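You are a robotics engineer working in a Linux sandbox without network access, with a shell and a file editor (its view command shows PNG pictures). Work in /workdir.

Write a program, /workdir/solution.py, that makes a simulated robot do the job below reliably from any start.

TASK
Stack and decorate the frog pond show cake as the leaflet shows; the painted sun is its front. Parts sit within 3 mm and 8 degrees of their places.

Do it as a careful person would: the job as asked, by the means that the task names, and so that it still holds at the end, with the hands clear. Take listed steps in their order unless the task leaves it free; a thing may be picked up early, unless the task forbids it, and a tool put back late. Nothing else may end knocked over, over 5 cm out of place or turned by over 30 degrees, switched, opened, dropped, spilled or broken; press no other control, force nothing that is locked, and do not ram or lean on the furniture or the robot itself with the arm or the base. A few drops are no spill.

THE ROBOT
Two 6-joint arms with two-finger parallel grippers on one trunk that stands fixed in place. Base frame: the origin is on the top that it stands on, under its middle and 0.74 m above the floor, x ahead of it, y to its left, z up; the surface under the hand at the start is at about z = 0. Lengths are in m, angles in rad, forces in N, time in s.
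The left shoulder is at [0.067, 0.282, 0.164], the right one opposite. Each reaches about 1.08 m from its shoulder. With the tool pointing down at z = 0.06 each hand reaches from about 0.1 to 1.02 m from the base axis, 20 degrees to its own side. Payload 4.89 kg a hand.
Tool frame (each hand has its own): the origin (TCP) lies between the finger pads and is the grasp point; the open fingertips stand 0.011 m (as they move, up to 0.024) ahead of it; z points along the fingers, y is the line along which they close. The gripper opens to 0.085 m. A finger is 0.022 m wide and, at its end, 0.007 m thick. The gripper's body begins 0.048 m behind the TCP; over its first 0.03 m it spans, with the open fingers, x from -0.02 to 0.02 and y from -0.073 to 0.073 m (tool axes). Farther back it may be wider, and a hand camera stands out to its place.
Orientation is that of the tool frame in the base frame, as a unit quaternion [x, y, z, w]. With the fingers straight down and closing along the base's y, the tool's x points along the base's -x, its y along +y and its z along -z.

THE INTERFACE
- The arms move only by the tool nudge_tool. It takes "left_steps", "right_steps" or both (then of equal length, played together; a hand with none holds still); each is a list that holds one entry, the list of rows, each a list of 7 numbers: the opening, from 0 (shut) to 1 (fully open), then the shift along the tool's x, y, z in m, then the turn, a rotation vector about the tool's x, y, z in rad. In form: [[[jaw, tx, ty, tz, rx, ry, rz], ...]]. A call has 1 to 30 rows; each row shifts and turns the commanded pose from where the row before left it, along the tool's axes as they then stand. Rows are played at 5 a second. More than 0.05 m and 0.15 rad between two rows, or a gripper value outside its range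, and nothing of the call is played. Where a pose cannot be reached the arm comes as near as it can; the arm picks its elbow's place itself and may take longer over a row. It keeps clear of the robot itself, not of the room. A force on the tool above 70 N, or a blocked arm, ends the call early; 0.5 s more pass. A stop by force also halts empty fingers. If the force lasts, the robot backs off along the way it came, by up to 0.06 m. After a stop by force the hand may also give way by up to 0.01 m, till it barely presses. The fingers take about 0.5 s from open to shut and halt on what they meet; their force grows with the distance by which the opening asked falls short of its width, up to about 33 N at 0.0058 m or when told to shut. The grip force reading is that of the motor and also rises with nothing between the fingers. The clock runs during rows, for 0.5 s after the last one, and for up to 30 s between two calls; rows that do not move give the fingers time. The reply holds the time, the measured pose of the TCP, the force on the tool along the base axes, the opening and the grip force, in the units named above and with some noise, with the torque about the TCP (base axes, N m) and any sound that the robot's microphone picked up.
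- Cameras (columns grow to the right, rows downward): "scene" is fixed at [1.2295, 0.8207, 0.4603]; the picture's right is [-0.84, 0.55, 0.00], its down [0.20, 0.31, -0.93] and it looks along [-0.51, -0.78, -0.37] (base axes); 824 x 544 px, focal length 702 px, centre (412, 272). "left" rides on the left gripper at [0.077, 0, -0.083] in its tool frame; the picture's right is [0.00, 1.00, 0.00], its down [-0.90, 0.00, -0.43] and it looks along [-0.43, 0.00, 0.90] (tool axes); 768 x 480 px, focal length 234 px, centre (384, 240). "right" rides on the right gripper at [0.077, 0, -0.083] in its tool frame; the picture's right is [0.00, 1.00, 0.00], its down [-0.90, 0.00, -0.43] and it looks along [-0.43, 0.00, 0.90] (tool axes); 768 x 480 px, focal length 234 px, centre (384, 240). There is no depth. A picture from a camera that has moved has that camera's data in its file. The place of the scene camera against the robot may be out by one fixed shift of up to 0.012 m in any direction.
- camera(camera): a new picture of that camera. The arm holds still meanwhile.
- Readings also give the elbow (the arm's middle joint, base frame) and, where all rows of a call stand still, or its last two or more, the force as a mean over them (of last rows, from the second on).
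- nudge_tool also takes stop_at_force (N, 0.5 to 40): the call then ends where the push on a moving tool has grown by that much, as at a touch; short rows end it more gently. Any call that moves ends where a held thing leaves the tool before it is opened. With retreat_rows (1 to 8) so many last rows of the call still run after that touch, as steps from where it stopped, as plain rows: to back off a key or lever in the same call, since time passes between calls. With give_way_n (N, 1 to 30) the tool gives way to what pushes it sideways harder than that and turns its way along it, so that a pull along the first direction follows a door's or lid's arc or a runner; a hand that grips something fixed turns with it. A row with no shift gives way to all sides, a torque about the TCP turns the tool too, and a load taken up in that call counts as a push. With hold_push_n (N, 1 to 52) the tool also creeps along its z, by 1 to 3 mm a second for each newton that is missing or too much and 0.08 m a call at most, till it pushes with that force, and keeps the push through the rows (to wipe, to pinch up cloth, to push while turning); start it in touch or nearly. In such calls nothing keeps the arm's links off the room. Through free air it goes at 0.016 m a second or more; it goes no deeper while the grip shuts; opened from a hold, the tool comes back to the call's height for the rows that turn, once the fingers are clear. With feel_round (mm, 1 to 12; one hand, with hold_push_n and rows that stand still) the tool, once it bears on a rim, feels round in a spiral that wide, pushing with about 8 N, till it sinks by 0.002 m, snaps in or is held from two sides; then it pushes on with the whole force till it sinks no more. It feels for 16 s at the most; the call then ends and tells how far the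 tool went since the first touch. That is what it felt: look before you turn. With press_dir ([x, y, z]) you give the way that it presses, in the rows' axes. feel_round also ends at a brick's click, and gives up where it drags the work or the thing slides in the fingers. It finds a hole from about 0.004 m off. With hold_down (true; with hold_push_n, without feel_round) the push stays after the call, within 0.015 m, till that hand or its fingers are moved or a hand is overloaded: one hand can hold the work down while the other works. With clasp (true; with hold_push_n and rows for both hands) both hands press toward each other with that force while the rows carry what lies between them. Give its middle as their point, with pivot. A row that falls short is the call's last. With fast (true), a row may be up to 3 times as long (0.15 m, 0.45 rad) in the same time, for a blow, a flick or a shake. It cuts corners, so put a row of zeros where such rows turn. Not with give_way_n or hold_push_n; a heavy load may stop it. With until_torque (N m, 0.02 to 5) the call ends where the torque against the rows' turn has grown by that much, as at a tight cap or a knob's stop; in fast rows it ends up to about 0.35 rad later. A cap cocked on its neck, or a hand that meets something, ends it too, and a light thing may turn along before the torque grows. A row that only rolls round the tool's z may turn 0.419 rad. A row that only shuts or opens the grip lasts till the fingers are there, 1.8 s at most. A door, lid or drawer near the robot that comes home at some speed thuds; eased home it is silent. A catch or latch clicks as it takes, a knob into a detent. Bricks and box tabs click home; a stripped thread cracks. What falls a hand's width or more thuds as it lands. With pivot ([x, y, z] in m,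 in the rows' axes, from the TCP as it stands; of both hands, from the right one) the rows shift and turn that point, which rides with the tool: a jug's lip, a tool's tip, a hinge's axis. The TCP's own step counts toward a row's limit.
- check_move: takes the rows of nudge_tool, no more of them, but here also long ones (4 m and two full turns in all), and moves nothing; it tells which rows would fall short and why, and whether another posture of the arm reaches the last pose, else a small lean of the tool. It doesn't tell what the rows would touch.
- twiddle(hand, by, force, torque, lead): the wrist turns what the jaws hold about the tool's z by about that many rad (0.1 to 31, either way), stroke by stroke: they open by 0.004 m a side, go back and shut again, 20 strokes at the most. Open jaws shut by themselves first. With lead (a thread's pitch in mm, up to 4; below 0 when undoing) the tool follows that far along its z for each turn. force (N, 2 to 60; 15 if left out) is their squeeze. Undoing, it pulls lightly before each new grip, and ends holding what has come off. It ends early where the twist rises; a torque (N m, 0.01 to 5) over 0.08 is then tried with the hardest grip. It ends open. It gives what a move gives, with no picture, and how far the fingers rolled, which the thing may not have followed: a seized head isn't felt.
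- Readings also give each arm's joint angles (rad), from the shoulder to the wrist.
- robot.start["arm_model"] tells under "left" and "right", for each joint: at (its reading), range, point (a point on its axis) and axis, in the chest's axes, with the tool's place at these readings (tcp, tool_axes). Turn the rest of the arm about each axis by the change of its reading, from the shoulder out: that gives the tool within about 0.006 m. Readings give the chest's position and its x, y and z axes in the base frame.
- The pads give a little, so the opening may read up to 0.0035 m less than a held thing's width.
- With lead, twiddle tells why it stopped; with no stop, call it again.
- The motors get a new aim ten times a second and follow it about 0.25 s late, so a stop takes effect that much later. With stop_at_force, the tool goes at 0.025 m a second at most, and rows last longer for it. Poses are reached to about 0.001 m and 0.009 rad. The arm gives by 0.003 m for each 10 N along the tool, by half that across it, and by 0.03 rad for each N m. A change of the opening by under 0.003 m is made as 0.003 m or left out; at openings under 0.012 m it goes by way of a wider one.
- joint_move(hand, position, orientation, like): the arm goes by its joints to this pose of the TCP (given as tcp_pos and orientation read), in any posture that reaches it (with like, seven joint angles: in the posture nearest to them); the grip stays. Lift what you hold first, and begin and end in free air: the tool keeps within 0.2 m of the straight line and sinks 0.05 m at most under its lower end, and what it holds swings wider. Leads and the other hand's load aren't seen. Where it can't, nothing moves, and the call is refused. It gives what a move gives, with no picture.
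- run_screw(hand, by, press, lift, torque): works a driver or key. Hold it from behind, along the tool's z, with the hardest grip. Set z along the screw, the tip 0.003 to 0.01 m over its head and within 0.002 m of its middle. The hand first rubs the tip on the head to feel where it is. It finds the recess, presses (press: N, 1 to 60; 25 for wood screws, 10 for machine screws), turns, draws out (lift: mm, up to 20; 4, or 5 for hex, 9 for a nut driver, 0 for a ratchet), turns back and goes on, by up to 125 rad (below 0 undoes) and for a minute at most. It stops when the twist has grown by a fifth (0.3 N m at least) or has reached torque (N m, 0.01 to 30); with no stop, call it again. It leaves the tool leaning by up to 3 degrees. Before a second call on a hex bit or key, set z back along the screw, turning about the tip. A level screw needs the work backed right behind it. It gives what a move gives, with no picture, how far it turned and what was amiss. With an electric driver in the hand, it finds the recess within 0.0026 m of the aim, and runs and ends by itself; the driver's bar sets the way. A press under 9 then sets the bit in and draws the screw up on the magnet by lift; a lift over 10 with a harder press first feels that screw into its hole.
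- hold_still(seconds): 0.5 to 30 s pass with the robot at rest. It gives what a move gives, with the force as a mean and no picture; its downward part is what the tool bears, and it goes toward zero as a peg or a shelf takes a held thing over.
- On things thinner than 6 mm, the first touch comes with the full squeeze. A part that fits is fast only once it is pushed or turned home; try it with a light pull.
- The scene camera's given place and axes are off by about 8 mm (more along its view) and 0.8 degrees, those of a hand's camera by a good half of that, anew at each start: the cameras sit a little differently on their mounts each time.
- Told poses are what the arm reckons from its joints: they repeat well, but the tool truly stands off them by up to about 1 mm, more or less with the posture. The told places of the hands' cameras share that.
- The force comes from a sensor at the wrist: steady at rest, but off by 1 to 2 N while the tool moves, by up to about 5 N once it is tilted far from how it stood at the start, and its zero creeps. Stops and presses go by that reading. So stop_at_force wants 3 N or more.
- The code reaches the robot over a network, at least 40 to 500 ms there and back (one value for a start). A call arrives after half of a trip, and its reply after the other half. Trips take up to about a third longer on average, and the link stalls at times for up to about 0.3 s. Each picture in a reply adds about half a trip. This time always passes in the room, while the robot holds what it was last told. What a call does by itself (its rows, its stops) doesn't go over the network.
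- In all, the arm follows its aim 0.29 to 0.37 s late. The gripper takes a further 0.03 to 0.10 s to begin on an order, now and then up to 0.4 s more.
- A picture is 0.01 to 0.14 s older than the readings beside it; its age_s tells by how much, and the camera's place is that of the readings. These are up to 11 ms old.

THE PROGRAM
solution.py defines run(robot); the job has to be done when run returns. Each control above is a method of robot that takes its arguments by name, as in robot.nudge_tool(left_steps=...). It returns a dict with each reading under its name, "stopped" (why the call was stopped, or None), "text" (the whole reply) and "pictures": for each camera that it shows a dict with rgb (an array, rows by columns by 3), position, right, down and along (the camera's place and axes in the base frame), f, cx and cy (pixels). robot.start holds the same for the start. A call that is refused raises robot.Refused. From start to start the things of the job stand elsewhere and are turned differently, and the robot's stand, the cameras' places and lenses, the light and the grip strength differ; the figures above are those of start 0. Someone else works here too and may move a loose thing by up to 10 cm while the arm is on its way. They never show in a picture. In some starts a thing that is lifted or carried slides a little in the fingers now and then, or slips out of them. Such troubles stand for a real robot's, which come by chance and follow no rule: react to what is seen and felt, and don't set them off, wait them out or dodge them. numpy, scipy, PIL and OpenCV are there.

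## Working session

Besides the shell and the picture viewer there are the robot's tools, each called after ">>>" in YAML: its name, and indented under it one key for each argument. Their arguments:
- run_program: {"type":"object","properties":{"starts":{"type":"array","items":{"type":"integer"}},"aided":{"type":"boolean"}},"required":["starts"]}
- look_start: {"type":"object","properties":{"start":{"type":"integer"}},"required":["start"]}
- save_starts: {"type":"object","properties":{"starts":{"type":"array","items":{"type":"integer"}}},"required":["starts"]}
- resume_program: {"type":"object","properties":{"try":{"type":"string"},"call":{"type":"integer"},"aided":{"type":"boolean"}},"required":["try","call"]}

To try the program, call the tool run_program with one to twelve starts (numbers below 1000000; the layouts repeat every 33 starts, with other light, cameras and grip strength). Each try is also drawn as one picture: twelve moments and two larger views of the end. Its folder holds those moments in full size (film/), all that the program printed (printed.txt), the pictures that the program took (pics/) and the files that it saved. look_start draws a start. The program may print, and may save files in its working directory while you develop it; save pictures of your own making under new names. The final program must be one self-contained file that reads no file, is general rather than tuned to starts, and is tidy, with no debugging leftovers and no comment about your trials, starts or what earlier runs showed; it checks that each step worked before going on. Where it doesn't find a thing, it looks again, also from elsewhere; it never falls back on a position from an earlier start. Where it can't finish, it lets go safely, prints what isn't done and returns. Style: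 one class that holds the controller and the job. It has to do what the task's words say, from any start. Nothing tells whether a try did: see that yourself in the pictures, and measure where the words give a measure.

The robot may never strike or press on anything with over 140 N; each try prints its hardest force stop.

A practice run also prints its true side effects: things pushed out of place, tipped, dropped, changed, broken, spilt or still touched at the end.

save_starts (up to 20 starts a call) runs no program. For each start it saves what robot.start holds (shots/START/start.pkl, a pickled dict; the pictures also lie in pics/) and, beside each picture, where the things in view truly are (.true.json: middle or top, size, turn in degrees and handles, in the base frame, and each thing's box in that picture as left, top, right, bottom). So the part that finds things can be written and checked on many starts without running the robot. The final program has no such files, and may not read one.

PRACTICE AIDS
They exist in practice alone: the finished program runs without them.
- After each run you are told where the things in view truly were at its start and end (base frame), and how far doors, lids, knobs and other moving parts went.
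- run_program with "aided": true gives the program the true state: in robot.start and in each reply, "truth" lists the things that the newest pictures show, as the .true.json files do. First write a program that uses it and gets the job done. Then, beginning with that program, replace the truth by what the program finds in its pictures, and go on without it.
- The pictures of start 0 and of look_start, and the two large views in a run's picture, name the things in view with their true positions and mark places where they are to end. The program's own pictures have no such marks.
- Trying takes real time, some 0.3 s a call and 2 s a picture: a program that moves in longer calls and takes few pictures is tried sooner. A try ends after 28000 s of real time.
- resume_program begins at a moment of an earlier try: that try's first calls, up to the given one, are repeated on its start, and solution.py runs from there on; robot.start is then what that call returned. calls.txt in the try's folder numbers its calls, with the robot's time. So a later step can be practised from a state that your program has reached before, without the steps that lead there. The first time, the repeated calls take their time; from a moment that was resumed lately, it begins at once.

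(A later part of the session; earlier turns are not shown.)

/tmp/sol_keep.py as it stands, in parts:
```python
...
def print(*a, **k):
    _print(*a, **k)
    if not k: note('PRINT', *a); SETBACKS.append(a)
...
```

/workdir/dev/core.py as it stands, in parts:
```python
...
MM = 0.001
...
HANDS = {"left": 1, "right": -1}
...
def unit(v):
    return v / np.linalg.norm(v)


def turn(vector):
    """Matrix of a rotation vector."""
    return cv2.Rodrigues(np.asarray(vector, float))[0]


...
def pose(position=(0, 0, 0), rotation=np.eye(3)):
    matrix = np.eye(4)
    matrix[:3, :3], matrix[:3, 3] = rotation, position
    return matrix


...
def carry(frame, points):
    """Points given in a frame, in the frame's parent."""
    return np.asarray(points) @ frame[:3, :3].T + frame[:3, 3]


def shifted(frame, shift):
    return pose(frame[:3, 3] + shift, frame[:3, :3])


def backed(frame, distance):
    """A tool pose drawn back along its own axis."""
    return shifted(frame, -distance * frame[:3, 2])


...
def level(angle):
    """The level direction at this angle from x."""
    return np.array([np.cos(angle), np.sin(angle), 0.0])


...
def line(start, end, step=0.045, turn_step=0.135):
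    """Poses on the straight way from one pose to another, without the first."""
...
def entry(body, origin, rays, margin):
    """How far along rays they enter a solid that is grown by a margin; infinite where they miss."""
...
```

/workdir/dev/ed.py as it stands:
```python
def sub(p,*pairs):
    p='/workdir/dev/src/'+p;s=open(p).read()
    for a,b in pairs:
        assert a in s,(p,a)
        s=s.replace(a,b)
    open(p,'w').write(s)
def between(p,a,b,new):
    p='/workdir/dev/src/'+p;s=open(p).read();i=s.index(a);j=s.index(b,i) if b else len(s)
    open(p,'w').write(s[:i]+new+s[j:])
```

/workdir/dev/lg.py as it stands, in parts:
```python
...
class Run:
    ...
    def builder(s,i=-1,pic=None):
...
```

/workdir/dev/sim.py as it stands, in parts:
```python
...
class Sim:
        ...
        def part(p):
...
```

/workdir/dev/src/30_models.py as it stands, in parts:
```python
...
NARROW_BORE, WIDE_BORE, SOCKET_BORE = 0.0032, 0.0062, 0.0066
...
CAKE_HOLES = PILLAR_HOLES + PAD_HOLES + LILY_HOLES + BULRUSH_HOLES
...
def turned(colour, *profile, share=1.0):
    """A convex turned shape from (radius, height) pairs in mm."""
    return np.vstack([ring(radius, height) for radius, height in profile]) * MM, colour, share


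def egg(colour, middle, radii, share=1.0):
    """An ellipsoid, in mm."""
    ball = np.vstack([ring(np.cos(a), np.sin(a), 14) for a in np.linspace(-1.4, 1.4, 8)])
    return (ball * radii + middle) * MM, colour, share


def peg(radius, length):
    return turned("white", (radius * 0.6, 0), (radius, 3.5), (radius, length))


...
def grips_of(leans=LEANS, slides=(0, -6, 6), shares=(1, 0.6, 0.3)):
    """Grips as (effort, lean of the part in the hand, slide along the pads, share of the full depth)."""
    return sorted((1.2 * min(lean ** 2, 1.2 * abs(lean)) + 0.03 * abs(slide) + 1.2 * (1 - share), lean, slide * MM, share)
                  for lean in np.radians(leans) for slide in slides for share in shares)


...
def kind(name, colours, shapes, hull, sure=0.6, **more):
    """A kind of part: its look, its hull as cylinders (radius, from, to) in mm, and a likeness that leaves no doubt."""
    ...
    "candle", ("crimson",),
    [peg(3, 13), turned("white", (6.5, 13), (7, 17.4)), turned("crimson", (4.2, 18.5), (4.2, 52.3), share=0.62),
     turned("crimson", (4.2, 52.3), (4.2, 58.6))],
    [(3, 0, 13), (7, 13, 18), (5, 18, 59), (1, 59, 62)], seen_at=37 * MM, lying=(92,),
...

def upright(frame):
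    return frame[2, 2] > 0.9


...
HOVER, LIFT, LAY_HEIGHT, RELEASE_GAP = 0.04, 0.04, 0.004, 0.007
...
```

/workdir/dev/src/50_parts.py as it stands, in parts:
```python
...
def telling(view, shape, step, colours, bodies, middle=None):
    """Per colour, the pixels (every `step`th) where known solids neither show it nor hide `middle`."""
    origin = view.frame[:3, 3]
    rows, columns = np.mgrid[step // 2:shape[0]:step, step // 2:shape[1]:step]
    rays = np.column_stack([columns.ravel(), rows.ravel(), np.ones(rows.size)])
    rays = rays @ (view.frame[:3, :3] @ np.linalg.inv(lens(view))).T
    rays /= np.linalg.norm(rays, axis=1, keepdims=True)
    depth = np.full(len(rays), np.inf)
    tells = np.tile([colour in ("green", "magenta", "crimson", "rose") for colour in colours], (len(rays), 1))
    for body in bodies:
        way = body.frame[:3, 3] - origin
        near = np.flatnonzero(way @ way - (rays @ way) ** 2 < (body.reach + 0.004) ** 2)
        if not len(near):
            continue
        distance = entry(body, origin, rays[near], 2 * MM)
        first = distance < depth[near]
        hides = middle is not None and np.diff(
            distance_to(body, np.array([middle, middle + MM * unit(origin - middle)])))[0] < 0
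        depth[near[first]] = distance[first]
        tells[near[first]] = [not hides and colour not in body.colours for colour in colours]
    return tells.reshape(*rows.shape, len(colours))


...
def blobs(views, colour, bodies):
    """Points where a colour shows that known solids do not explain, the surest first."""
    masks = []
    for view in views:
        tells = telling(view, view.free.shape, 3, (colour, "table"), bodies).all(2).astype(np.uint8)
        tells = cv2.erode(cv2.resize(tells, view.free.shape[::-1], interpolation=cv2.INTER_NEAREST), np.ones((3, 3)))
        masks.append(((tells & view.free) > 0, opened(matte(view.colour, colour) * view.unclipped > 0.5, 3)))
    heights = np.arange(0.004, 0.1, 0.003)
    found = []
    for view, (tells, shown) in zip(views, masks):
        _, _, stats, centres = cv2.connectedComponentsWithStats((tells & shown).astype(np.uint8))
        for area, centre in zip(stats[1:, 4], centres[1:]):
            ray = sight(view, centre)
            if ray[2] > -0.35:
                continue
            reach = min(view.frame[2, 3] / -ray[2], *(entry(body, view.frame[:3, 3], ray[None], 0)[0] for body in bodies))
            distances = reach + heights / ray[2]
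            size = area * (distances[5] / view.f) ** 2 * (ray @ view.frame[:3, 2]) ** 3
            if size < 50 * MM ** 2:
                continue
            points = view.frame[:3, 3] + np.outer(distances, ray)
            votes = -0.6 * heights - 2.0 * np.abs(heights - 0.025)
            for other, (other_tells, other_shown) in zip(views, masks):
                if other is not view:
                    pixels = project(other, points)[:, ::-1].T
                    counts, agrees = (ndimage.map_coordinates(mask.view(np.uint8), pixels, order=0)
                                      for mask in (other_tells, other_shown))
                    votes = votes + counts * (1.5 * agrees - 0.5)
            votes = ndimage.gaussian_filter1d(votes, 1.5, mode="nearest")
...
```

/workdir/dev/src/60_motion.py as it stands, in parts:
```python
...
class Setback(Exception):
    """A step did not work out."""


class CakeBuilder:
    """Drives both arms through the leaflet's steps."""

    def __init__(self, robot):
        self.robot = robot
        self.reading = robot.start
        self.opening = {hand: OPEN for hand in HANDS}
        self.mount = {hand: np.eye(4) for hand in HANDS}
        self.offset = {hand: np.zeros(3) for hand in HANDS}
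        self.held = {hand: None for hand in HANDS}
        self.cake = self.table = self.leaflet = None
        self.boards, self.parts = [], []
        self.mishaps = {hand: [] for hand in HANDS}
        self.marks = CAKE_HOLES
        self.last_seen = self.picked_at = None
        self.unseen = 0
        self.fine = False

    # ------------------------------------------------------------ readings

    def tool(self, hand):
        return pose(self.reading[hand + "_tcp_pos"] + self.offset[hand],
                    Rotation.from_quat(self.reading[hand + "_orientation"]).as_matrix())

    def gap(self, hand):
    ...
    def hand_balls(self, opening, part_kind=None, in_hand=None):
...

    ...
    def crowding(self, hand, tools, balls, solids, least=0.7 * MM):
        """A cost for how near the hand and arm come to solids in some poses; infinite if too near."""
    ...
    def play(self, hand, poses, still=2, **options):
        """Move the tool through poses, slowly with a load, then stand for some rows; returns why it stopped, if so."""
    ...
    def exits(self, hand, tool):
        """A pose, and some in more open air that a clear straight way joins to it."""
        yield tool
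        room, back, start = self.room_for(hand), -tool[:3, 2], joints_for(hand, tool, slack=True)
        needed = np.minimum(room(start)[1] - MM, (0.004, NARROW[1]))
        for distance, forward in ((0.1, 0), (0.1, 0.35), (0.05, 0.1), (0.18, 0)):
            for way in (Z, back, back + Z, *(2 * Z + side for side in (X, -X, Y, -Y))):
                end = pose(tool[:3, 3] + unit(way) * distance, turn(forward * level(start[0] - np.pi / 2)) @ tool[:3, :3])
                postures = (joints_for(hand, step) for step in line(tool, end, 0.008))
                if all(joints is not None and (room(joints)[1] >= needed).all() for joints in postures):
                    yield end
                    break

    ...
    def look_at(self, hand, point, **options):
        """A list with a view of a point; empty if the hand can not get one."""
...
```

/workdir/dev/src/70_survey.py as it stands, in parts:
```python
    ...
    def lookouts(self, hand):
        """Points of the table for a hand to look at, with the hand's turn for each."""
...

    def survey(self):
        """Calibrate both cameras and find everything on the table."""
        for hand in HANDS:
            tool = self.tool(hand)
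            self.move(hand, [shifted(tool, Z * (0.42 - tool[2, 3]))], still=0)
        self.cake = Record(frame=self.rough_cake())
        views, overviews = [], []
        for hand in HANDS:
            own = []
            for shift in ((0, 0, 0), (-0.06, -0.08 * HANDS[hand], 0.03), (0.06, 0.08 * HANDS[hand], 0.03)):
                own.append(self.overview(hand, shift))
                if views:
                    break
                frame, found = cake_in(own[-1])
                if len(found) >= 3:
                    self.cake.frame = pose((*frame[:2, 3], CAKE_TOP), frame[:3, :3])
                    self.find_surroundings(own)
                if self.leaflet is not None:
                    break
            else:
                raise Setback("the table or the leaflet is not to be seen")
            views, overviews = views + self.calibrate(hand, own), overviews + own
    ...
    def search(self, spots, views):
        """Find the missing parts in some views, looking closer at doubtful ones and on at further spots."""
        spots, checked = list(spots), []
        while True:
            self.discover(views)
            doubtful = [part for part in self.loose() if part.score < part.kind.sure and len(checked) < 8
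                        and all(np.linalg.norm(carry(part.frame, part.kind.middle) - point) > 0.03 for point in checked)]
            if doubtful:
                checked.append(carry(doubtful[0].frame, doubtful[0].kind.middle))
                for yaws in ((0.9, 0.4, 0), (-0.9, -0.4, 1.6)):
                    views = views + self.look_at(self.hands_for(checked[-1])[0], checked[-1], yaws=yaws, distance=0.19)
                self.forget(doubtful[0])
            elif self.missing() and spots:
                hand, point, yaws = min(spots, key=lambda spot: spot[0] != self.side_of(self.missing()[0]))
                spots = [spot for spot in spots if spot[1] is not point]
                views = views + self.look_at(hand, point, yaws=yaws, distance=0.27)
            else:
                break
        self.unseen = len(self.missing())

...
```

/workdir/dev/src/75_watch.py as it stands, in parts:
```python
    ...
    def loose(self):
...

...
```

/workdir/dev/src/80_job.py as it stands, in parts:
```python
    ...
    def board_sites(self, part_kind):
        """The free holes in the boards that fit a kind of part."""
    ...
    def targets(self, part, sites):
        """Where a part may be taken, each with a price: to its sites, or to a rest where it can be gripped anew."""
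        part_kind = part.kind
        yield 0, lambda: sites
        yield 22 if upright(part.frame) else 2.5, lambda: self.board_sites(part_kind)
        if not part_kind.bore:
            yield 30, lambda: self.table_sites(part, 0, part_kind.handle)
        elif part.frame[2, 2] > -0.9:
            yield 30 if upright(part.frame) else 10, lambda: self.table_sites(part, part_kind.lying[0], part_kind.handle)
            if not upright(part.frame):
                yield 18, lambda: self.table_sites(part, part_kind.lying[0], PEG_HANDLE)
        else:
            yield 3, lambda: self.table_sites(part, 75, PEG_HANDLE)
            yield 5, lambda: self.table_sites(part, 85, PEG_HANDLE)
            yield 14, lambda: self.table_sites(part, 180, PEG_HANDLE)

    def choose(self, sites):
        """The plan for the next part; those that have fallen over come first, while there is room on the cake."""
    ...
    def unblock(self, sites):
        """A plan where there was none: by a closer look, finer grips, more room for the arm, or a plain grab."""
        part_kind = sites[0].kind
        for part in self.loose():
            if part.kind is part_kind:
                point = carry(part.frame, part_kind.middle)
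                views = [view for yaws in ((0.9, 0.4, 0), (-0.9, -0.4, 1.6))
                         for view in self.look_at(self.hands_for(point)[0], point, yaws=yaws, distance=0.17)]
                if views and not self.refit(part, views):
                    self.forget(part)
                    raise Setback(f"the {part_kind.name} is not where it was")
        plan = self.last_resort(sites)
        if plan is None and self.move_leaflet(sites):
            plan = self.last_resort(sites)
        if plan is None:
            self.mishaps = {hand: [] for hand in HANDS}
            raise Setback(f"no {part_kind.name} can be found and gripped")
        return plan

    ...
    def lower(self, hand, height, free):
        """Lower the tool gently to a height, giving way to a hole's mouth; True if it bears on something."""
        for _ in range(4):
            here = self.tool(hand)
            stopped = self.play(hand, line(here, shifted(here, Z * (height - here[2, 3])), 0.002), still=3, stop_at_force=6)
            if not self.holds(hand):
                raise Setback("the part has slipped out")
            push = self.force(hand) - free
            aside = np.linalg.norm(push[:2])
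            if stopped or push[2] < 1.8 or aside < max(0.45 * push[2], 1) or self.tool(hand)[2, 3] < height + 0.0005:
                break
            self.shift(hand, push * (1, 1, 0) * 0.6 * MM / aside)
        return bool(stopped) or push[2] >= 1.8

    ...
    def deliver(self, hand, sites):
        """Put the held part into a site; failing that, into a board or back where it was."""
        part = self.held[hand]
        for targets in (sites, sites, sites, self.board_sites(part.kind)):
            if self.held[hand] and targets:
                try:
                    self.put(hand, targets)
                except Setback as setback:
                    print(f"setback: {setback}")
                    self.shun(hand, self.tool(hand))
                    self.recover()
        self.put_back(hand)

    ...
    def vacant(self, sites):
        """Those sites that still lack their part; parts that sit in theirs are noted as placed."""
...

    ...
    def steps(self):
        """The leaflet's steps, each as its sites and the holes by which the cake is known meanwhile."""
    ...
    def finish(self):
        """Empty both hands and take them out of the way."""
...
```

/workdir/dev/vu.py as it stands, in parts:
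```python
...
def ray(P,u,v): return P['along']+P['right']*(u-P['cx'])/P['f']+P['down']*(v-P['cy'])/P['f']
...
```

```bash
cd /workdir/dev; cp -r src src_026; cat > p.py <<'E'
from ed import *
sub('30_models.py',
('''    return sorted((1.2 * min(lean ** 2, 1.2 * abs(lean)) + 0.03 * abs(slide) + 1.2 * (1 - share), lean, slide * MM, share)
                  for lean in np.radians(leans) for slide in slides for share in shares)''',
'''    return sorted((1.2 * (min(lean ** 2, 1.2 * abs(lean)) + 1 - share) + 0.03 * abs(slide), lean, slide * MM, share)
                  for lean, slide, share in product(np.radians(leans), slides, shares))'''),
('''    [peg(3, 13), turned("white", (6.5, 13), (7, 17.4)), turned("crimson", (4.2, 18.5), (4.2, 52.3), share=0.62),
''','''    [peg(3, 13), turned("white", (6.5, 13), (7, 17.4)), turned("crimson", (4.2, 18.5), (4.2, 52.3), share=0.62),
'''))
E
python p.py; awk 'length>120{print FILENAME":"FNR": "$0}' src/*.py
```

```text
src/30_models.py:141:         egg("green", (side * 12.7, 4.2, 18.9), (5.1, 10.6, 5.8)), egg("green", (side * 9.8, -11.6, 15), (4.5, 4.5, 3)))],
src/40_vision.py:150:     found = [(view, np.array(hole[:3]), (find_socket if hole[3] == SOCKET_BORE else find_hole)(view, frame, hole, search))
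src/40_vision.py:263:     return Record(frame=pose((offset + slope * y, y, 0), turn(-Z * np.arctan(slope))), doubt=doubt) if doubt < 0.05 else None
src/50_parts.py:184:             reach = min(view.frame[2, 3] / -ray[2], *(entry(body, view.frame[:3, 3], ray[None], 0)[0] for body in bodies))
src/60_motion.py:217:                 end = pose(tool[:3, 3] + unit(way) * distance, turn(forward * level(start[0] - np.pi / 2)) @ tool[:3, :3])
src/70_survey.py:34:         return [item for frame, found in fits if np.linalg.norm((frame - self.cake.frame)[:2, 3]) < 0.018 for item in found]
src/70_survey.py:64:         return [view for point, yaws in self.lookouts(hand)[:3] for view in self.look_at(hand, point, yaws=yaws, distance=0.27)]
src/70_survey.py:123:                         and all(np.linalg.norm(carry(part.frame, part.kind.middle) - point) > 0.03 for point in checked)]
src/75_watch.py:91:                 off, tilt = min((abs(angle_between(Z, frame[:3, 2]) - tilt), tilt) for tilt in np.radians((0, *part_kind.lying)))
src/80_job.py:9:                 cost += 0.3 * self.crowding(hand, [tool, shifted(tool, Z * LIFT)], self.hand_balls(handle.width), solids)
src/80_job.py:112:             yield 30 if upright(part.frame) else 10, lambda: self.table_sites(part, part_kind.lying[0], part_kind.handle)
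src/80_job.py:219:                     cost = max(self.crowding(hand, [start, backed(start, 0.03), backed(start, 0.06)], balls, before, 0.004),
src/80_job.py:343:             views = self.look_at(hand, carry(site.base.frame, site.seat[:3, 3] + Z * site.depth), yaws=yaws, distance=0.25)
src/80_job.py:387:             stopped = self.play(hand, line(here, shifted(here, Z * (height - here[2, 3])), 0.002), still=3, stop_at_force=6)
```

```bash
cd /workdir/dev; cat > p.py <<'E'
from ed import *
sub('30_models.py',
('''        egg("green", (side * 12.7, 4.2, 18.9), (5.1, 10.6, 5.8)), egg("green", (side * 9.8, -11.6, 15), (4.5, 4.5, 3)))],''',
'''        egg("green", (side * 12.7, 4.2, 18.9), (5.1, 10.6, 5.8)),
        egg("green", (side * 9.8, -11.6, 15), (4.5, 4.5, 3)))],'''))
sub('40_vision.py',
('''    found = [(view, np.array(hole[:3]), (find_socket if hole[3] == SOCKET_BORE else find_hole)(view, frame, hole, search))
             for view in views for hole in holes]
    return [item for item in found if item[2] is not None]
''','''    found = []
    for view, hole in product(views, holes):
        pixel = (find_socket if hole[3] == SOCKET_BORE else find_hole)(view, frame, hole, search)
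        if pixel is not None:
            found.append((view, np.array(hole[:3]), pixel))
    return found
'''),
('''    return Record(frame=pose((offset + slope * y, y, 0), turn(-Z * np.arctan(slope))), doubt=doubt) if doubt < 0.05 else None
''','''    frame = pose((offset + slope * y, y, 0), turn(-Z * np.arctan(slope)))
    return Record(frame=frame, doubt=doubt) if doubt < 0.05 else None
'''))
sub('50_parts.py',
('''            reach = min(view.frame[2, 3] / -ray[2], *(entry(body, view.frame[:3, 3], ray[None], 0)[0] for body in bodies))
''','''            origin = view.frame[:3, 3]
            reach = min(origin[2] / -ray[2], *(entry(body, origin, ray[None], 0)[0] for body in bodies))
'''),('points = view.frame[:3, 3] + np.outer(distances, ray)','points = origin + np.outer(distances, ray)'))
sub('60_motion.py',
('''            for way in (Z, back, back + Z, *(2 * Z + side for side in (X, -X, Y, -Y))):
                end = pose(tool[:3, 3] + unit(way) * distance, turn(forward * level(start[0] - np.pi / 2)) @ tool[:3, :3])
''','''            rotation = turn(forward * level(start[0] - np.pi / 2)) @ tool[:3, :3]
            for way in (Z, back, back + Z, *(2 * Z + side for side in (X, -X, Y, -Y))):
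                end = pose(tool[:3, 3] + unit(way) * distance, rotation)
'''),
('''    """A step did not work out."""

''','''    """A step did not work out."""


# A fit to a poor picture can also fail with a numerical error.
TROUBLES = Setback, ArithmeticError, LookupError, ValueError, cv2.error

'''),
('''        self.mount = {hand: np.eye(4) for hand in HANDS}
        self.offset = {hand: np.zeros(3) for hand in HANDS}
        self.held = {hand: None for hand in HANDS}
        self.cake = self.table = self.leaflet = None
        self.boards, self.parts = [], []
        self.mishaps = {hand: [] for hand in HANDS}
        self.marks = CAKE_HOLES
        self.last_seen = self.picked_at = None
        self.unseen = 0
        self.fine = False
''','''        self.held = {hand: None for hand in HANDS}
        self.mishaps = {hand: [] for hand in HANDS}
        self.marks = CAKE_HOLES
        self.last_seen = self.picked_at = None
        self.unseen = 0
        self.fine = False
        self.clear_model()

    def clear_model(self):
        """Drop all that is known of the cameras' mounts and of the table."""
        self.mount = {hand: np.eye(4) for hand in HANDS}
        self.offset = {hand: np.zeros(3) for hand in HANDS}
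        self.cake = self.table = self.leaflet = None
        self.boards, self.parts = [], []
'''))
sub('70_survey.py',
('''        return [item for frame, found in fits if np.linalg.norm((frame - self.cake.frame)[:2, 3]) < 0.018 for item in found]
''','''        return [item for frame, found in fits for item in found
                if np.linalg.norm((frame - self.cake.frame)[:2, 3]) < 0.018]
'''),
('''        return [view for point, yaws in self.lookouts(hand)[:3] for view in self.look_at(hand, point, yaws=yaws, distance=0.27)]
''','''        return [view for point, yaws in self.lookouts(hand)[:3]
                for view in self.look_at(hand, point, yaws=yaws, distance=0.27)]
'''),
('''            doubtful = [part for part in self.loose() if part.score < part.kind.sure and len(checked) < 8
                        and all(np.linalg.norm(carry(part.frame, part.kind.middle) - point) > 0.03 for point in checked)]
''','''            doubtful = [part for part in self.loose() if part.score < part.kind.sure and len(checked) < 8
                        and all(np.linalg.norm(middle_of(part) - point) > 0.03 for point in checked)]
'''),('carry(doubtful[0].frame, doubtful[0].kind.middle)','middle_of(doubtful[0])'),
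('''    def survey(self):
        """Calibrate both cameras and find everything on the table."""
''','''    def survey(self):
        """Get to know the table, beginning afresh if that fails."""
        for _ in range(3):
            try:
                return self.explore()
            except TROUBLES as trouble:
                print(f"setback: {trouble}")
                self.finish()
                self.clear_model()
        raise Setback("the table can not be made out")

    def explore(self):
        """Calibrate both cameras and find everything on the table."""
'''))
sub('30_models.py',('''def upright(frame):''','''def middle_of(part):
    return carry(part.frame, part.kind.middle)


def upright(frame):'''))
sub('75_watch.py',
('''        part_kind = part.kind

        def fitted(start):''','''        part_kind, tilts = part.kind, np.radians((0, *part.kind.lying))

        def fitted(start):'''),
('for tilt in np.radians((0, *part_kind.lying)))','for tilt in tilts)'),
('carry(part.frame, part.kind.middle)','middle_of(part)'))
sub('80_job.py',
('''                cost += 0.3 * self.crowding(hand, [tool, shifted(tool, Z * LIFT)], self.hand_balls(handle.width), solids)
''','''                lifting = [tool, shifted(tool, Z * LIFT)]
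                cost += 0.3 * self.crowding(hand, lifting, self.hand_balls(handle.width), solids)
'''),
('''        part_kind = part.kind
        yield 0, lambda: sites
        yield 22 if upright(part.frame) else 2.5, lambda: self.board_sites(part_kind)
''','''        part_kind, stands = part.kind, upright(part.frame)
        yield 0, lambda: sites
        yield 22 if stands else 2.5, lambda: self.board_sites(part_kind)
'''),
('yield 30 if upright(part.frame) else 10,','yield 30 if stands else 10,'),
('            if not upright(part.frame):\n','            if not stands:\n'),
('''                    cost = max(self.crowding(hand, [start, backed(start, 0.03), backed(start, 0.06)], balls, before, 0.004),
''','''                    approach = [start, backed(start, 0.03), backed(start, 0.06)]
                    cost = max(self.crowding(hand, approach, balls, before, 0.004),
'''),
('''            views = self.look_at(hand, carry(site.base.frame, site.seat[:3, 3] + Z * site.depth), yaws=yaws, distance=0.25)
''','''            mouth = carry(site.base.frame, site.seat[:3, 3] + Z * site.depth)
            views = self.look_at(hand, mouth, yaws=yaws, distance=0.25)
'''),
('''            here = self.tool(hand)
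            stopped = self.play(hand, line(here, shifted(here, Z * (height - here[2, 3])), 0.002), still=3, stop_at_force=6)
''','''            here = self.tool(hand)
            way = line(here, shifted(here, Z * (height - here[2, 3])), 0.002)
            stopped = self.play(hand, way, still=3, stop_at_force=6)
'''),
('carry(part.frame, part.kind.middle)','middle_of(part)'),('carry(part.frame, part_kind.middle)','middle_of(part)'),
('except Setback as setback:','except TROUBLES as trouble:'),('{setback}','{trouble}'))
E
python p.py; awk 'length>120{print FILENAME":"FNR": "$0}' src/*.py; sh mk.sh m4.py; grep -n "self.follow(hand, self.parking" -B4 -A4 src/80_job.py; python - <<'E'
from lg import *
r=Run('026_start97');b=r.builder(30);print(b.choose(b.vacant(b.steps()[1][0])).cost)
E
```

```text
544-
545-    def finish(self):
546-        """Empty both hands and take them out of the way."""
547-        for hand in HANDS:
548:            for action in (self.put_back, lambda hand: self.follow(hand, self.parking(hand))):
549-                try:
550-                    action(hand)
551-                except TROUBLES as trouble:
552-                    print(f"setback: {trouble}")
1.2001717013432465
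```

>>> run_program:
  starts: [78,79,80,81,82,83,99,102,103,86,87,89]

```text
start 78: the simulator could not run this start; take another

start 79: the program ran to its end; ended at 1579 s after 739 calls; force stops 0; side effects: show candle3 is still touched; picture: runs/027_start79/film.png
truly, at the start (base frame, m): show cake base middle [0.758, 0.033, 0.041], turned 87.0 degrees; middle cake tier middle [0.726, -0.327, 0.047], turned 125.0 degrees; small cake tier middle [0.92, -0.33, 0.023], turned -87.0 degrees; cake candle middle [0.876, -0.187, 0.043], turned 90.0 degrees; cake candle middle [0.876, -0.133, 0.043], turned 90.0 degrees; cake candle middle [0.822, -0.187, 0.043], turned 90.0 degrees; cake candle middle [0.822, -0.133, 0.043], turned 90.0 degrees; cake pillar middle [0.967, -0.191, 0.034], turned -65.0 degrees; cake pillar middle [0.561, -0.157, 0.034], turned -6.0 degrees; cake pillar middle [0.928, -0.141, 0.034], turned 176.0 degrees; cake pillar middle [0.649, -0.185, 0.034], turned 131.0 degrees; sugar lily pad middle [0.948, 0.158, 0.014], turned 136.0 degrees; sugar lily pad middle [0.764, 0.177, 0.014], turned 151.0 degrees; sugar lily pad middle [0.641, 0.3, 0.014], turned 47.0 degrees; sugar water lily middle [0.981, 0.347, 0.018], turned 73.0 degrees; sugar water lily middle [0.786, 0.304, 0.025], turned -35.0 degrees
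truly, at the end (base frame, m): show cake base middle [0.758, 0.033, 0.041], turned 87.0 degrees; middle cake tier middle [0.767, 0.055, 0.171], turned 156.0 degrees; small cake tier middle [0.766, 0.055, 0.209], turned -101.0 degrees; cake candle middle [0.803, 0.04, 0.204], turned 53.0 degrees; cake candle middle [0.876, -0.132, 0.043], turned 90.0 degrees; cake candle middle [0.867, -0.014, 0.359], turned -12.0 degrees; cake candle middle [0.822, -0.133, 0.043], turned 90.0 degrees; cake pillar middle [0.784, 0.004, 0.098], turned -70.0 degrees; cake pillar middle [0.731, 0.063, 0.098], turned -9.0 degrees; cake pillar middle [0.787, 0.06, 0.098], turned 175.0 degrees; cake pillar middle [0.728, 0.007, 0.098], turned 130.0 degrees; sugar lily pad middle [0.833, 0.053, 0.078], turned 145.0 degrees; sugar lily pad middle [0.762, 0.11, 0.078], turned 89.0 degrees; sugar lily pad middle [0.8, -0.032, 0.078], turned 103.0 degrees; sugar water lily middle [0.83, 0.006, 0.082], turned 55.0 degrees; sugar water lily middle [0.807, 0.093, 0.082], turned -53.0 degrees
setback: the lily pad is not where it was
setback: the right hand was stopped: stopped in row 3 (right hand): the force on the tool changed by as much as was asked; the commanded pose now lies on the row's line, as far along as the tool got
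setback: the part bears too early
setback: the part bears too early
setback: the place for the candle does not show
setback: the place for the candle does not show
setback: the place for the candle does not show
setback: the place for the candle does not show
setback: the place for the candle does not show
setback: the place for the candle does not show
setback: the hole was not found
setback: the place for the candle does not show
^^^^^^^^^^^^^^^^^^^^^^^^^^^^^^^^^^^^^^^^^^^^^^^^^^
  File "solution.py", line 2311, in f
    if s.b.reading['time'] > 2100 or len(SETBACKS) > 11: raise RuntimeError('practice cap')
                                                         ^^^^^^^^^^^^^^^^^^^^^^^^^^^^^^^^^^
RuntimeError: practice cap

start 80: the program ran to its end; ended at 1252 s after 504 calls; force stops 0; side effects: none; picture: runs/027_start80/film.png
truly, at the start (base frame, m): show cake base middle [0.755, 0.052, 0.041], turned 97.0 degrees; middle cake tier middle [0.745, -0.407, 0.047], turned -155.0 degrees; small cake tier middle [0.941, -0.388, 0.023], turned 116.0 degrees; cake candle middle [0.876, -0.187, 0.043], turned 90.0 degrees; cake candle middle [0.876, -0.133, 0.043], turned 90.0 degrees; cake candle middle [0.822, -0.187, 0.043], turned 90.0 degrees; cake candle middle [0.822, -0.133, 0.043], turned 90.0 degrees; cake pillar middle [0.95, -0.072, 0.034], turned 105.0 degrees; cake pillar middle [0.936, 0.069, 0.034], turned -93.0 degrees; cake pillar middle [0.944, -0.17, 0.034], turned -73.0 degrees; cake pillar middle [0.637, -0.13, 0.034], turned -177.0 degrees; sugar lily pad middle [0.984, 0.314, 0.014], turned 24.0 degrees; sugar lily pad middle [0.76, 0.418, 0.009], turned 68.0 degrees; sugar lily pad middle [0.933, 0.128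, 0.014], turned 84.0 degrees; sugar water lily middle [0.872, 0.46, 0.018], turned -60.0 degrees; sugar water lily middle [0.943, 0.485, 0.018], turned -10.0 degrees
truly, at the end (base frame, m): show cake base middle [0.755, 0.052, 0.041], turned 97.0 degrees; middle cake tier middle [0.754, 0.051, 0.171], turned -82.0 degrees; small cake tier middle [0.754, 0.051, 0.209], turned 124.0 degrees; cake candle middle [0.794, 0.056, 0.204], turned 68.0 degrees; cake candle middle [0.76, 0.012, 0.204], turned 128.0 degrees; cake candle middle [0.749, 0.091, 0.204], turned 143.0 degrees; cake candle middle [0.715, 0.046, 0.204], turned 67.0 degrees; cake pillar middle [0.779, 0.083, 0.098], turned 113.0 degrees; cake pillar middle [0.723, 0.076, 0.098], turned -75.0 degrees; cake pillar middle [0.786, 0.027, 0.098], turned -80.0 degrees; cake pillar middle [0.73, 0.021, 0.098], turned 175.0 degrees; sugar lily pad middle [0.746, 0.129, 0.078], turned -44.0 degrees; sugar lily pad middle [0.825, 0.084, 0.078], turned 10.0 degrees; sugar lily pad middle [0.808, -0.005, 0.078], turned 48.0 degrees; sugar water lily middle [0.792, 0.119, 0.082], turned -139.0 degrees; sugar water lily middle [0.831, 0.037, 0.082], turned 118.0 degrees

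start 81: the program ran to its end; ended at 1245 s after 529 calls; force stops 0; side effects: none; picture: runs/027_start81/film.png
truly, at the start (base frame, m): show cake base middle [0.78, 0.053, 0.041], turned 89.0 degrees; middle cake tier middle [0.659, -0.411, 0.047], turned 11.0 degrees; small cake tier middle [0.923, -0.35, 0.023], turned -12.0 degrees; cake candle middle [0.861, -0.241, 0.043], turned 86.0 degrees; cake candle middle [0.865, -0.187, 0.043], turned 86.0 degrees; cake candle middle [0.807, -0.237, 0.043], turned 86.0 degrees; cake candle middle [0.811, -0.183, 0.043], turned 86.0 degrees; cake pillar middle [0.952, -0.25, 0.034], turned -25.0 degrees; cake pillar middle [0.545, -0.226, 0.034], turned -17.0 degrees; cake pillar middle [0.757, -0.114, 0.034], turned 120.0 degrees; cake pillar middle [0.938, 0.02, 0.034], turned 49.0 degrees; sugar lily pad middle [0.941, 0.458, 0.014], turned -57.0 degrees; sugar lily pad middle [0.887, 0.366, 0.021], turned -67.0 degrees; sugar lily pad middle [0.527, 0.29, 0.014], turned 27.0 degrees; sugar water lily middle [0.955, 0.194, 0.018], turned 16.0 degrees; sugar water lily middle [0.947, 0.273, 0.018], turned -169.0 degrees
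truly, at the end (base frame, m): show cake base middle [0.781, 0.053, 0.041], turned 89.0 degrees; middle cake tier middle [0.779, 0.052, 0.171], turned 89.0 degrees; small cake tier middle [0.779, 0.051, 0.209], turned 30.0 degrees; cake candle middle [0.78, 0.092, 0.204], turned 94.0 degrees; cake candle middle [0.779, 0.011, 0.204], turned 129.0 degrees; cake candle middle [0.82, 0.051, 0.204], turned 55.0 degrees; cake candle middle [0.739, 0.052, 0.204], turned 41.0 degrees; cake pillar middle [0.808, 0.024, 0.098], turned -25.0 degrees; cake pillar middle [0.751, 0.025, 0.098], turned -18.0 degrees; cake pillar middle [0.753, 0.081, 0.098], turned 119.0 degrees; cake pillar middle [0.809, 0.079, 0.098], turned 49.0 degrees; sugar lily pad middle [0.782, 0.13, 0.078], turned -73.0 degrees; sugar lily pad middle [0.854, 0.075, 0.078], turned -82.0 degrees; sugar lily pad middle [0.825, -0.01, 0.078], turned 25.0 degrees; sugar water lily middle [0.779, -0.024, 0.082], turned -1.0 degrees; sugar water lily middle [0.827, 0.113, 0.082], turned 104.0 degrees

start 82: the program ran to its end; ended at 2100 s after 1105 calls; force stops 0; side effects: none; picture: runs/027_start82/film.png
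truly, at the start (base frame, m): show cake base middle [0.735, 0.055, 0.041], turned 90.0 degrees; middle cake tier middle [0.678, -0.304, 0.047], turned 68.0 degrees; small cake tier middle [0.89, -0.32, 0.023], turned 44.0 degrees; cake candle middle [0.905, -0.178, 0.043], turned 91.0 degrees; cake candle middle [0.904, -0.124, 0.043], turned 91.0 degrees; cake candle middle [0.851, -0.179, 0.043], turned 91.0 degrees; cake candle middle [0.85, -0.125, 0.043], turned 91.0 degrees; cake pillar middle [0.837, -0.263, 0.01], turned -166.0 degrees; cake pillar middle [0.733, -0.422, 0.034], turned 128.0 degrees; cake pillar middle [0.616, -0.159, 0.034], turned 25.0 degrees; cake pillar middle [0.585, -0.066, 0.034], turned -104.0 degrees; sugar lily pad middle [0.904, -0.003, 0.014], turned -108.0 degrees; sugar lily pad middle [0.607, 0.429, 0.009], turned -38.0 degrees; sugar lily pad middle [0.928, 0.12, 0.014], turned 81.0 degrees; sugar water lily middle [0.579, 0.053, 0.018], turned 54.0 degrees; sugar water lily middle [0.886, 0.212, 0.018], turned 171.0 degrees
truly, at the end (base frame, m): show cake base middle [0.735, 0.055, 0.041], turned 90.0 degrees; middle cake tier middle [0.737, 0.054, 0.171], turned 0.0 degrees; small cake tier middle [0.737, 0.054, 0.209], turned 45.0 degrees; cake candle middle [0.736, 0.094, 0.204], turned 136.0 degrees; cake candle middle [0.697, 0.055, 0.204], turned 75.0 degrees; cake candle middle [0.777, 0.054, 0.204], turned 45.0 degrees; cake candle middle [0.736, 0.014, 0.204], turned 120.0 degrees; cake pillar middle [0.764, 0.027, 0.098], turned 90.0 degrees; cake pillar middle [0.708, 0.027, 0.098], turned 157.0 degrees; cake pillar middle [0.708, 0.083, 0.098], turned 24.0 degrees; cake pillar middle [0.764, 0.082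, 0.098], turned -105.0 degrees; sugar lily pad middle [0.781, -0.007, 0.078], turned -63.0 degrees; sugar lily pad middle [0.736, 0.132, 0.078], turned -48.0 degrees; sugar lily pad middle [0.808, 0.079, 0.078], turned 99.0 degrees; sugar water lily middle [0.808, 0.031, 0.082], turned 69.0 degrees; sugar water lily middle [0.735, -0.022, 0.082], turned 170.0 degrees
setback: the hole was not found
setback: the hole was not found
setback: the hole was not found
setback: the hole was not found

start 83: the program ran to its end; ended at 1071 s after 491 calls; force stops 0; side effects: none; picture: runs/027_start83/film.png
truly, at the start (base frame, m): show cake base middle [0.839, 0.051, 0.041], turned 2.0 degrees; middle cake tier middle [0.675, -0.358, 0.047], turned -86.0 degrees; small cake tier middle [0.942, -0.317, 0.023], turned 96.0 degrees; cake candle middle [0.804, -0.175, 0.043], turned 100.0 degrees; cake candle middle [0.795, -0.121, 0.043], turned 100.0 degrees; cake candle middle [0.751, -0.184, 0.043], turned 100.0 degrees; cake candle middle [0.742, -0.131, 0.043], turned 100.0 degrees; cake pillar middle [0.879, -0.403, 0.034], turned -38.0 degrees; cake pillar middle [0.571, -0.266, 0.034], turned -119.0 degrees; cake pillar middle [0.95, -0.155, 0.034], turned -141.0 degrees; cake pillar middle [0.778, -0.329, 0.034], turned -51.0 degrees; sugar lily pad middle [0.632, 0.422, 0.014], turned -45.0 degrees; sugar lily pad middle [0.818, 0.474, 0.014], turned -47.0 degrees; sugar lily pad middle [0.974, 0.274, 0.014], turned 98.0 degrees; sugar water lily middle [0.589, 0.283, 0.018], turned -77.0 degrees; sugar water lily middle [0.962, 0.211, 0.018], turned 41.0 degrees
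truly, at the end (base frame, m): show cake base middle [0.84, 0.051, 0.041], turned 3.0 degrees; middle cake tier middle [0.84, 0.05, 0.171], turned 2.0 degrees; small cake tier middle [0.84, 0.05, 0.209], turned 98.0 degrees; cake candle middle [0.841, 0.009, 0.204], turned 133.0 degrees; cake candle middle [0.8, 0.048, 0.204], turned 57.0 degrees; cake candle middle [0.839, 0.09, 0.204], turned 74.0 degrees; cake candle middle [0.88, 0.051, 0.204], turned 58.0 degrees; cake pillar middle [0.869, 0.024, 0.098], turned -116.0 degrees; cake pillar middle [0.867, 0.08, 0.098], turned -139.0 degrees; cake pillar middle [0.81, 0.077, 0.098], turned -33.0 degrees; sugar lily pad middle [0.867, -0.021, 0.078], turned -148.0 degrees; sugar lily pad middle [0.917, 0.054, 0.078], turned -89.0 degrees; sugar lily pad middle [0.779, 0.003, 0.078], turned 100.0 degrees; sugar water lily middle [0.82, -0.023, 0.082], turned -180.0 degrees; sugar water lily middle [0.763, 0.047, 0.082], turned 103.0 degrees; sugar water lily middle [0.904, 0.009, 0.082], turned -3.0 degrees
setback: the part bears too early

start 99: the program ran to its end; ended at 1061 s after 501 calls; force stops 0; side effects: none; picture: runs/027_start99/film.png
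truly, at the start (base frame, m): show cake base middle [0.717, 0.062, 0.041], turned -105.0 degrees; middle cake tier middle [0.647, -0.322, 0.047], turned 6.0 degrees; small cake tier middle [0.834, -0.338, 0.023], turned -179.0 degrees; cake candle middle [0.845, -0.21, 0.043], turned 85.0 degrees; cake candle middle [0.85, -0.157, 0.043], turned 85.0 degrees; cake candle middle [0.792, -0.206, 0.043], turned 85.0 degrees; cake candle middle [0.796, -0.152, 0.043], turned 85.0 degrees; cake pillar middle [0.814, -0.271, 0.034], turned -75.0 degrees; cake pillar middle [0.602, -0.121, 0.034], turned 117.0 degrees; cake pillar middle [0.906, -0.189, 0.034], turned -131.0 degrees; cake pillar middle [0.923, -0.112, 0.034], turned 109.0 degrees; sugar lily pad middle [0.928, 0.272, 0.014], turned -171.0 degrees; sugar lily pad middle [0.645, 0.477, 0.014], turned 46.0 degrees; sugar lily pad middle [0.935, 0.181, 0.014], turned 83.0 degrees; sugar water lily middle [0.925, -0.051, 0.018], turned -105.0 degrees; sugar water lily middle [0.55, 0.349, 0.018], turned -58.0 degrees
truly, at the end (base frame, m): show cake base middle [0.717, 0.062, 0.041], turned -105.0 degrees; middle cake tier middle [0.716, 0.06, 0.171], turned 75.0 degrees; small cake tier middle [0.716, 0.06, 0.209], turned -179.0 degrees; cake candle middle [0.755, 0.05, 0.204], turned 40.0 degrees; cake candle middle [0.706, 0.021, 0.204], turned 100.0 degrees; cake candle middle [0.727, 0.098, 0.204], turned 114.0 degrees; cake candle middle [0.678, 0.07, 0.204], turned 40.0 degrees; cake pillar middle [0.736, 0.027, 0.098], turned -75.0 degrees; cake pillar middle [0.682, 0.041, 0.098], turned 117.0 degrees; cake pillar middle [0.751, 0.081, 0.098], turned -133.0 degrees; cake pillar middle [0.697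, 0.096, 0.098], turned 110.0 degrees; sugar lily pad middle [0.639, 0.058, 0.078], turned -172.0 degrees; sugar lily pad middle [0.696, -0.013, 0.078], turned 47.0 degrees; sugar lily pad middle [0.69, 0.134, 0.078], turned 54.0 degrees; sugar water lily middle [0.653, 0.103, 0.082], turned -91.0 degrees; sugar water lily middle [0.737, 0.136, 0.082], turned -90.0 degrees

start 102: the program ran to its end; ended at 1953 s after 887 calls; force stops 0; side effects: none; picture: runs/027_start102/film.png
truly, at the start (base frame, m): show cake base middle [0.783, 0.048, 0.041], turned 90.0 degrees; middle cake tier middle [0.597, -0.305, 0.047], turned -159.0 degrees; small cake tier middle [0.756, -0.286, 0.023], turned -160.0 degrees; cake candle middle [0.853, -0.181, 0.043], turned 86.0 degrees; cake candle middle [0.857, -0.127, 0.043], turned 86.0 degrees; cake candle middle [0.799, -0.177, 0.043], turned 86.0 degrees; cake candle middle [0.803, -0.123, 0.043], turned 86.0 degrees; cake pillar middle [0.906, -0.259, 0.034], turned -68.0 degrees; cake pillar middle [0.632, 0.096, 0.034], turned 12.0 degrees; cake pillar middle [0.978, -0.044, 0.034], turned -36.0 degrees; cake pillar middle [0.689, -0.256, 0.01], turned 1.0 degrees; sugar lily pad middle [0.595, 0.407, 0.014], turned -147.0 degrees; sugar lily pad middle [0.727, 0.479, 0.014], turned -149.0 degrees; sugar lily pad middle [0.853, 0.493, 0.014], turned 72.0 degrees; sugar water lily middle [0.88, 0.411, 0.023], turned 171.0 degrees; sugar water lily middle [0.65, 0.253, 0.018], turned 161.0 degrees
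truly, at the end (base frame, m): show cake base middle [0.783, 0.048, 0.041], turned 90.0 degrees; middle cake tier middle [0.784, 0.047, 0.171], turned -89.0 degrees; small cake tier middle [0.783, 0.047, 0.209], turned -160.0 degrees; cake candle middle [0.823, 0.048, 0.204], turned 42.0 degrees; cake candle middle [0.744, 0.046, 0.204], turned 55.0 degrees; cake candle middle [0.783, 0.088, 0.204], turned 26.0 degrees; cake pillar middle [0.756, 0.076, 0.098], turned -68.0 degrees; cake pillar middle [0.811, 0.076, 0.098], turned 13.0 degrees; cake pillar middle [0.811, 0.019, 0.098], turned -20.0 degrees; cake pillar middle [0.755, 0.02, 0.098], turned -150.0 degrees; sugar lily pad middle [0.857, 0.072, 0.078], turned -178.0 degrees; sugar lily pad middle [0.783, 0.125, 0.078], turned -135.0 degrees; sugar lily pad middle [0.828, -0.014, 0.078], turned -28.0 degrees; sugar water lily middle [0.856, 0.023, 0.082], turned 165.0 degrees; sugar water lily middle [0.828, 0.111, 0.082], turned 11.0 degrees; sugar water lily middle [0.783, -0.028, 0.082], turned -108.0 degrees
setback: the frog is not where it was
setback: the hole was not found

start 103: the program ran to its end; ended at 1163 s after 511 calls; force stops 0; side effects: none; picture: runs/027_start103/film.png
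truly, at the start (base frame, m): show cake base middle [0.785, 0.055, 0.041], turned 90.0 degrees; middle cake tier middle [0.896, -0.366, 0.047], turned -111.0 degrees; small cake tier middle [0.958, -0.063, 0.023], turned 113.0 degrees; cake candle middle [0.868, -0.168, 0.043], turned 96.0 degrees; cake candle middle [0.863, -0.114, 0.043], turned 96.0 degrees; cake candle middle [0.815, -0.173, 0.043], turned 96.0 degrees; cake candle middle [0.809, -0.119, 0.043], turned 96.0 degrees; cake pillar middle [0.781, -0.267, 0.034], turned 150.0 degrees; cake pillar middle [0.857, -0.256, 0.034], turned -70.0 degrees; cake pillar middle [0.627, 0.184, 0.034], turned 38.0 degrees; cake pillar middle [0.961, -0.157, 0.034], turned -45.0 degrees; sugar lily pad middle [0.96, 0.239, 0.014], turned 91.0 degrees; sugar lily pad middle [0.694, 0.206, 0.014], turned 80.0 degrees; sugar lily pad middle [0.782, 0.463, 0.014], turned 90.0 degrees; sugar water lily middle [0.962, 0.095, 0.018], turned -180.0 degrees; sugar water lily middle [0.971, 0.385, 0.018], turned -101.0 degrees
truly, at the end (base frame, m): show cake base middle [0.785, 0.055, 0.041], turned 90.0 degrees; middle cake tier middle [0.785, 0.056, 0.171], turned 0.0 degrees; small cake tier middle [0.785, 0.055, 0.209], turned 112.0 degrees; cake candle middle [0.744, 0.056, 0.204], turned 65.0 degrees; cake candle middle [0.824, 0.056, 0.204], turned 49.0 degrees; cake candle middle [0.785, 0.096, 0.204], turned 36.0 degrees; cake pillar middle [0.757, 0.027, 0.098], turned 149.0 degrees; cake pillar middle [0.813, 0.027, 0.098], turned -69.0 degrees; cake pillar middle [0.757, 0.083, 0.098], turned 37.0 degrees; cake pillar middle [0.813, 0.083, 0.098], turned -45.0 degrees; sugar lily pad middle [0.858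, 0.079, 0.078], turned 105.0 degrees; sugar lily pad middle [0.785, 0.132, 0.078], turned 80.0 degrees; sugar lily pad middle [0.831, -0.008, 0.078], turned -30.0 degrees; sugar water lily middle [0.858, 0.031, 0.082], turned 45.0 degrees; sugar water lily middle [0.83, 0.117, 0.082], turned -177.0 degrees; sugar water lily middle [0.785, -0.022, 0.082], turned -34.0 degrees
setback: the water lily is not where it was

start 86: the program ran to its end; ended at 1247 s after 497 calls; force stops 0; side effects: none; picture: runs/027_start86/film.png
truly, at the start (base frame, m): show cake base middle [0.787, -0.018, 0.041], turned 87.0 degrees; middle cake tier middle [0.73, -0.395, 0.047], turned -7.0 degrees; small cake tier middle [0.956, -0.219, 0.023], turned -13.0 degrees; cake candle middle [0.876, -0.237, 0.043], turned 90.0 degrees; cake candle middle [0.876, -0.183, 0.043], turned 90.0 degrees; cake candle middle [0.822, -0.237, 0.043], turned 90.0 degrees; cake candle middle [0.822, -0.183, 0.043], turned 90.0 degrees; cake pillar middle [0.626, -0.184, 0.034], turned 140.0 degrees; cake pillar middle [0.944, -0.281, 0.034], turned -90.0 degrees; cake pillar middle [0.598, -0.268, 0.034], turned 120.0 degrees; cake pillar middle [0.629, 0.061, 0.034], turned 175.0 degrees; sugar lily pad middle [0.628, 0.272, 0.014], turned -168.0 degrees; sugar lily pad middle [0.921, 0.14, 0.014], turned 88.0 degrees; sugar lily pad middle [0.825, 0.45, 0.014], turned 92.0 degrees; sugar water lily middle [0.766, 0.158, 0.009], turned -159.0 degrees; sugar water lily middle [0.657, 0.401, 0.018], turned 97.0 degrees
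truly, at the end (base frame, m): show cake base middle [0.787, -0.018, 0.041], turned 87.0 degrees; middle cake tier middle [0.785, -0.018, 0.171], turned 87.0 degrees; small cake tier middle [0.785, -0.017, 0.209], turned -15.0 degrees; cake candle middle [0.825, -0.019, 0.204], turned 43.0 degrees; cake candle middle [0.745, -0.016, 0.204], turned 58.0 degrees; cake candle middle [0.787, 0.023, 0.204], turned 132.0 degrees; cake candle middle [0.783, -0.057, 0.204], turned 133.0 degrees; cake pillar middle [0.76, 0.011, 0.098], turned 139.0 degrees; cake pillar middle [0.813, -0.047, 0.098], turned -93.0 degrees; cake pillar middle [0.757, -0.045, 0.098], turned 117.0 degrees; cake pillar middle [0.816, 0.009, 0.098], turned 172.0 degrees; sugar lily pad middle [0.79, 0.06, 0.078], turned 174.0 degrees; sugar lily pad middle [0.861, 0.003, 0.078], turned 116.0 degrees; sugar lily pad middle [0.829, -0.081, 0.078], turned 81.0 degrees; sugar water lily middle [0.835, 0.043, 0.082], turned -123.0 degrees; sugar water lily middle [0.784, -0.095, 0.082], turned 101.0 degrees
setback: the left hand was stopped: stopped in row 10 (left hand): the held thing left the tool; the commanded pose is now the measured one

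start 87: the program ran to its end; ended at 1070 s after 501 calls; force stops 0; side effects: none; picture: runs/027_start87/film.png
truly, at the start (base frame, m): show cake base middle [0.785, 0.055, 0.041], turned 90.0 degrees; middle cake tier middle [0.66, -0.362, 0.047], turned 22.0 degrees; small cake tier middle [0.868, -0.313, 0.023], turned 103.0 degrees; cake candle middle [0.884, -0.198, 0.043], turned 95.0 degrees; cake candle middle [0.879, -0.144, 0.043], turned 95.0 degrees; cake candle middle [0.83, -0.202, 0.043], turned 95.0 degrees; cake candle middle [0.826, -0.149, 0.043], turned 95.0 degrees; cake pillar middle [0.958, -0.198, 0.034], turned 90.0 degrees; cake pillar middle [0.69, -0.097, 0.034], turned -127.0 degrees; cake pillar middle [0.667, -0.214, 0.034], turned 18.0 degrees; cake pillar middle [0.892, -0.406, 0.034], turned 32.0 degrees; sugar lily pad middle [0.75, 0.492, 0.014], turned 148.0 degrees; sugar lily pad middle [0.963, 0.053, 0.014], turned -31.0 degrees; sugar lily pad middle [0.807, 0.451, 0.014], turned 12.0 degrees; sugar water lily middle [0.887, 0.456, 0.018], turned -171.0 degrees; sugar water lily middle [0.655, 0.225, 0.018], turned -72.0 degrees
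truly, at the end (base frame, m): show cake base middle [0.785, 0.055, 0.041], turned 90.0 degrees; middle cake tier middle [0.785, 0.053, 0.171], turned -180.0 degrees; small cake tier middle [0.785, 0.053, 0.209], turned 119.0 degrees; cake candle middle [0.785, 0.093, 0.204], turned 131.0 degrees; cake candle middle [0.745, 0.053, 0.204], turned 65.0 degrees; cake candle middle [0.825, 0.053, 0.204], turned 50.0 degrees; cake candle middle [0.784, 0.014, 0.204], turned 125.0 degrees; cake pillar middle [0.813, 0.026, 0.098], turned 90.0 degrees; cake pillar middle [0.813, 0.082, 0.098], turned -141.0 degrees; cake pillar middle [0.757, 0.082, 0.098], turned 18.0 degrees; cake pillar middle [0.757, 0.026, 0.098], turned 31.0 degrees; sugar lily pad middle [0.785, 0.132, 0.078], turned 163.0 degrees; sugar lily pad middle [0.83, -0.008, 0.078], turned 90.0 degrees; sugar lily pad middle [0.858, 0.079, 0.078], turned -17.0 degrees; sugar water lily middle [0.859, 0.031, 0.082], turned -172.0 degrees; sugar water lily middle [0.785, -0.022, 0.082], turned -87.0 degrees

start 89: the program ran to its end; ended at 1115 s after 493 calls; force stops 0; side effects: none; picture: runs/027_start89/film.png
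truly, at the start (base frame, m): show cake base middle [0.744, 0.059, 0.041], turned 90.0 degrees; middle cake tier middle [0.759, -0.346, 0.047], turned 126.0 degrees; small cake tier middle [0.892, -0.319, 0.023], turned -24.0 degrees; cake candle middle [0.893, -0.203, 0.043], turned 89.0 degrees; cake candle middle [0.894, -0.149, 0.043], turned 89.0 degrees; cake candle middle [0.839, -0.202, 0.043], turned 89.0 degrees; cake candle middle [0.84, -0.148, 0.043], turned 89.0 degrees; cake pillar middle [0.588, -0.293, 0.034], turned 127.0 degrees; cake pillar middle [0.931, -0.028, 0.034], turned -101.0 degrees; cake pillar middle [0.984, -0.103, 0.034], turned 46.0 degrees; cake pillar middle [0.639, -0.111, 0.034], turned -10.0 degrees; sugar lily pad middle [0.917, 0.096, 0.014], turned -70.0 degrees; sugar lily pad middle [0.617, 0.233, 0.014], turned 64.0 degrees; sugar lily pad middle [0.647, 0.344, 0.014], turned -45.0 degrees; sugar water lily middle [0.985, 0.33, 0.018], turned 21.0 degrees; sugar water lily middle [0.913, 0.158, 0.018], turned -23.0 degrees
truly, at the end (base frame, m): show cake base middle [0.744, 0.059, 0.041], turned 90.0 degrees; middle cake tier middle [0.742, 0.06, 0.171], turned 180.0 degrees; small cake tier middle [0.743, 0.06, 0.209], turned -24.0 degrees; cake candle middle [0.783, 0.06, 0.204], turned 43.0 degrees; cake candle middle [0.743, 0.099, 0.204], turned 119.0 degrees; cake candle middle [0.702, 0.06, 0.204], turned 59.0 degrees; cake pillar middle [0.715, 0.032, 0.098], turned 127.0 degrees; cake pillar middle [0.715, 0.088, 0.098], turned -87.0 degrees; cake pillar middle [0.772, 0.087, 0.098], turned 48.0 degrees; cake pillar middle [0.771, 0.031, 0.098], turned -11.0 degrees; sugar lily pad middle [0.817,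 0.083, 0.078], turned -56.0 degrees; sugar lily pad middle [0.745, 0.137, 0.078], turned 47.0 degrees; sugar lily pad middle [0.789, -0.003, 0.078], turned 14.0 degrees; sugar water lily middle [0.79, 0.121, 0.082], turned -23.0 degrees; sugar water lily middle [0.744, -0.018, 0.082], turned -8.0 degrees; sugar water lily middle [0.817, 0.035, 0.082], turned -12.0 degrees
```

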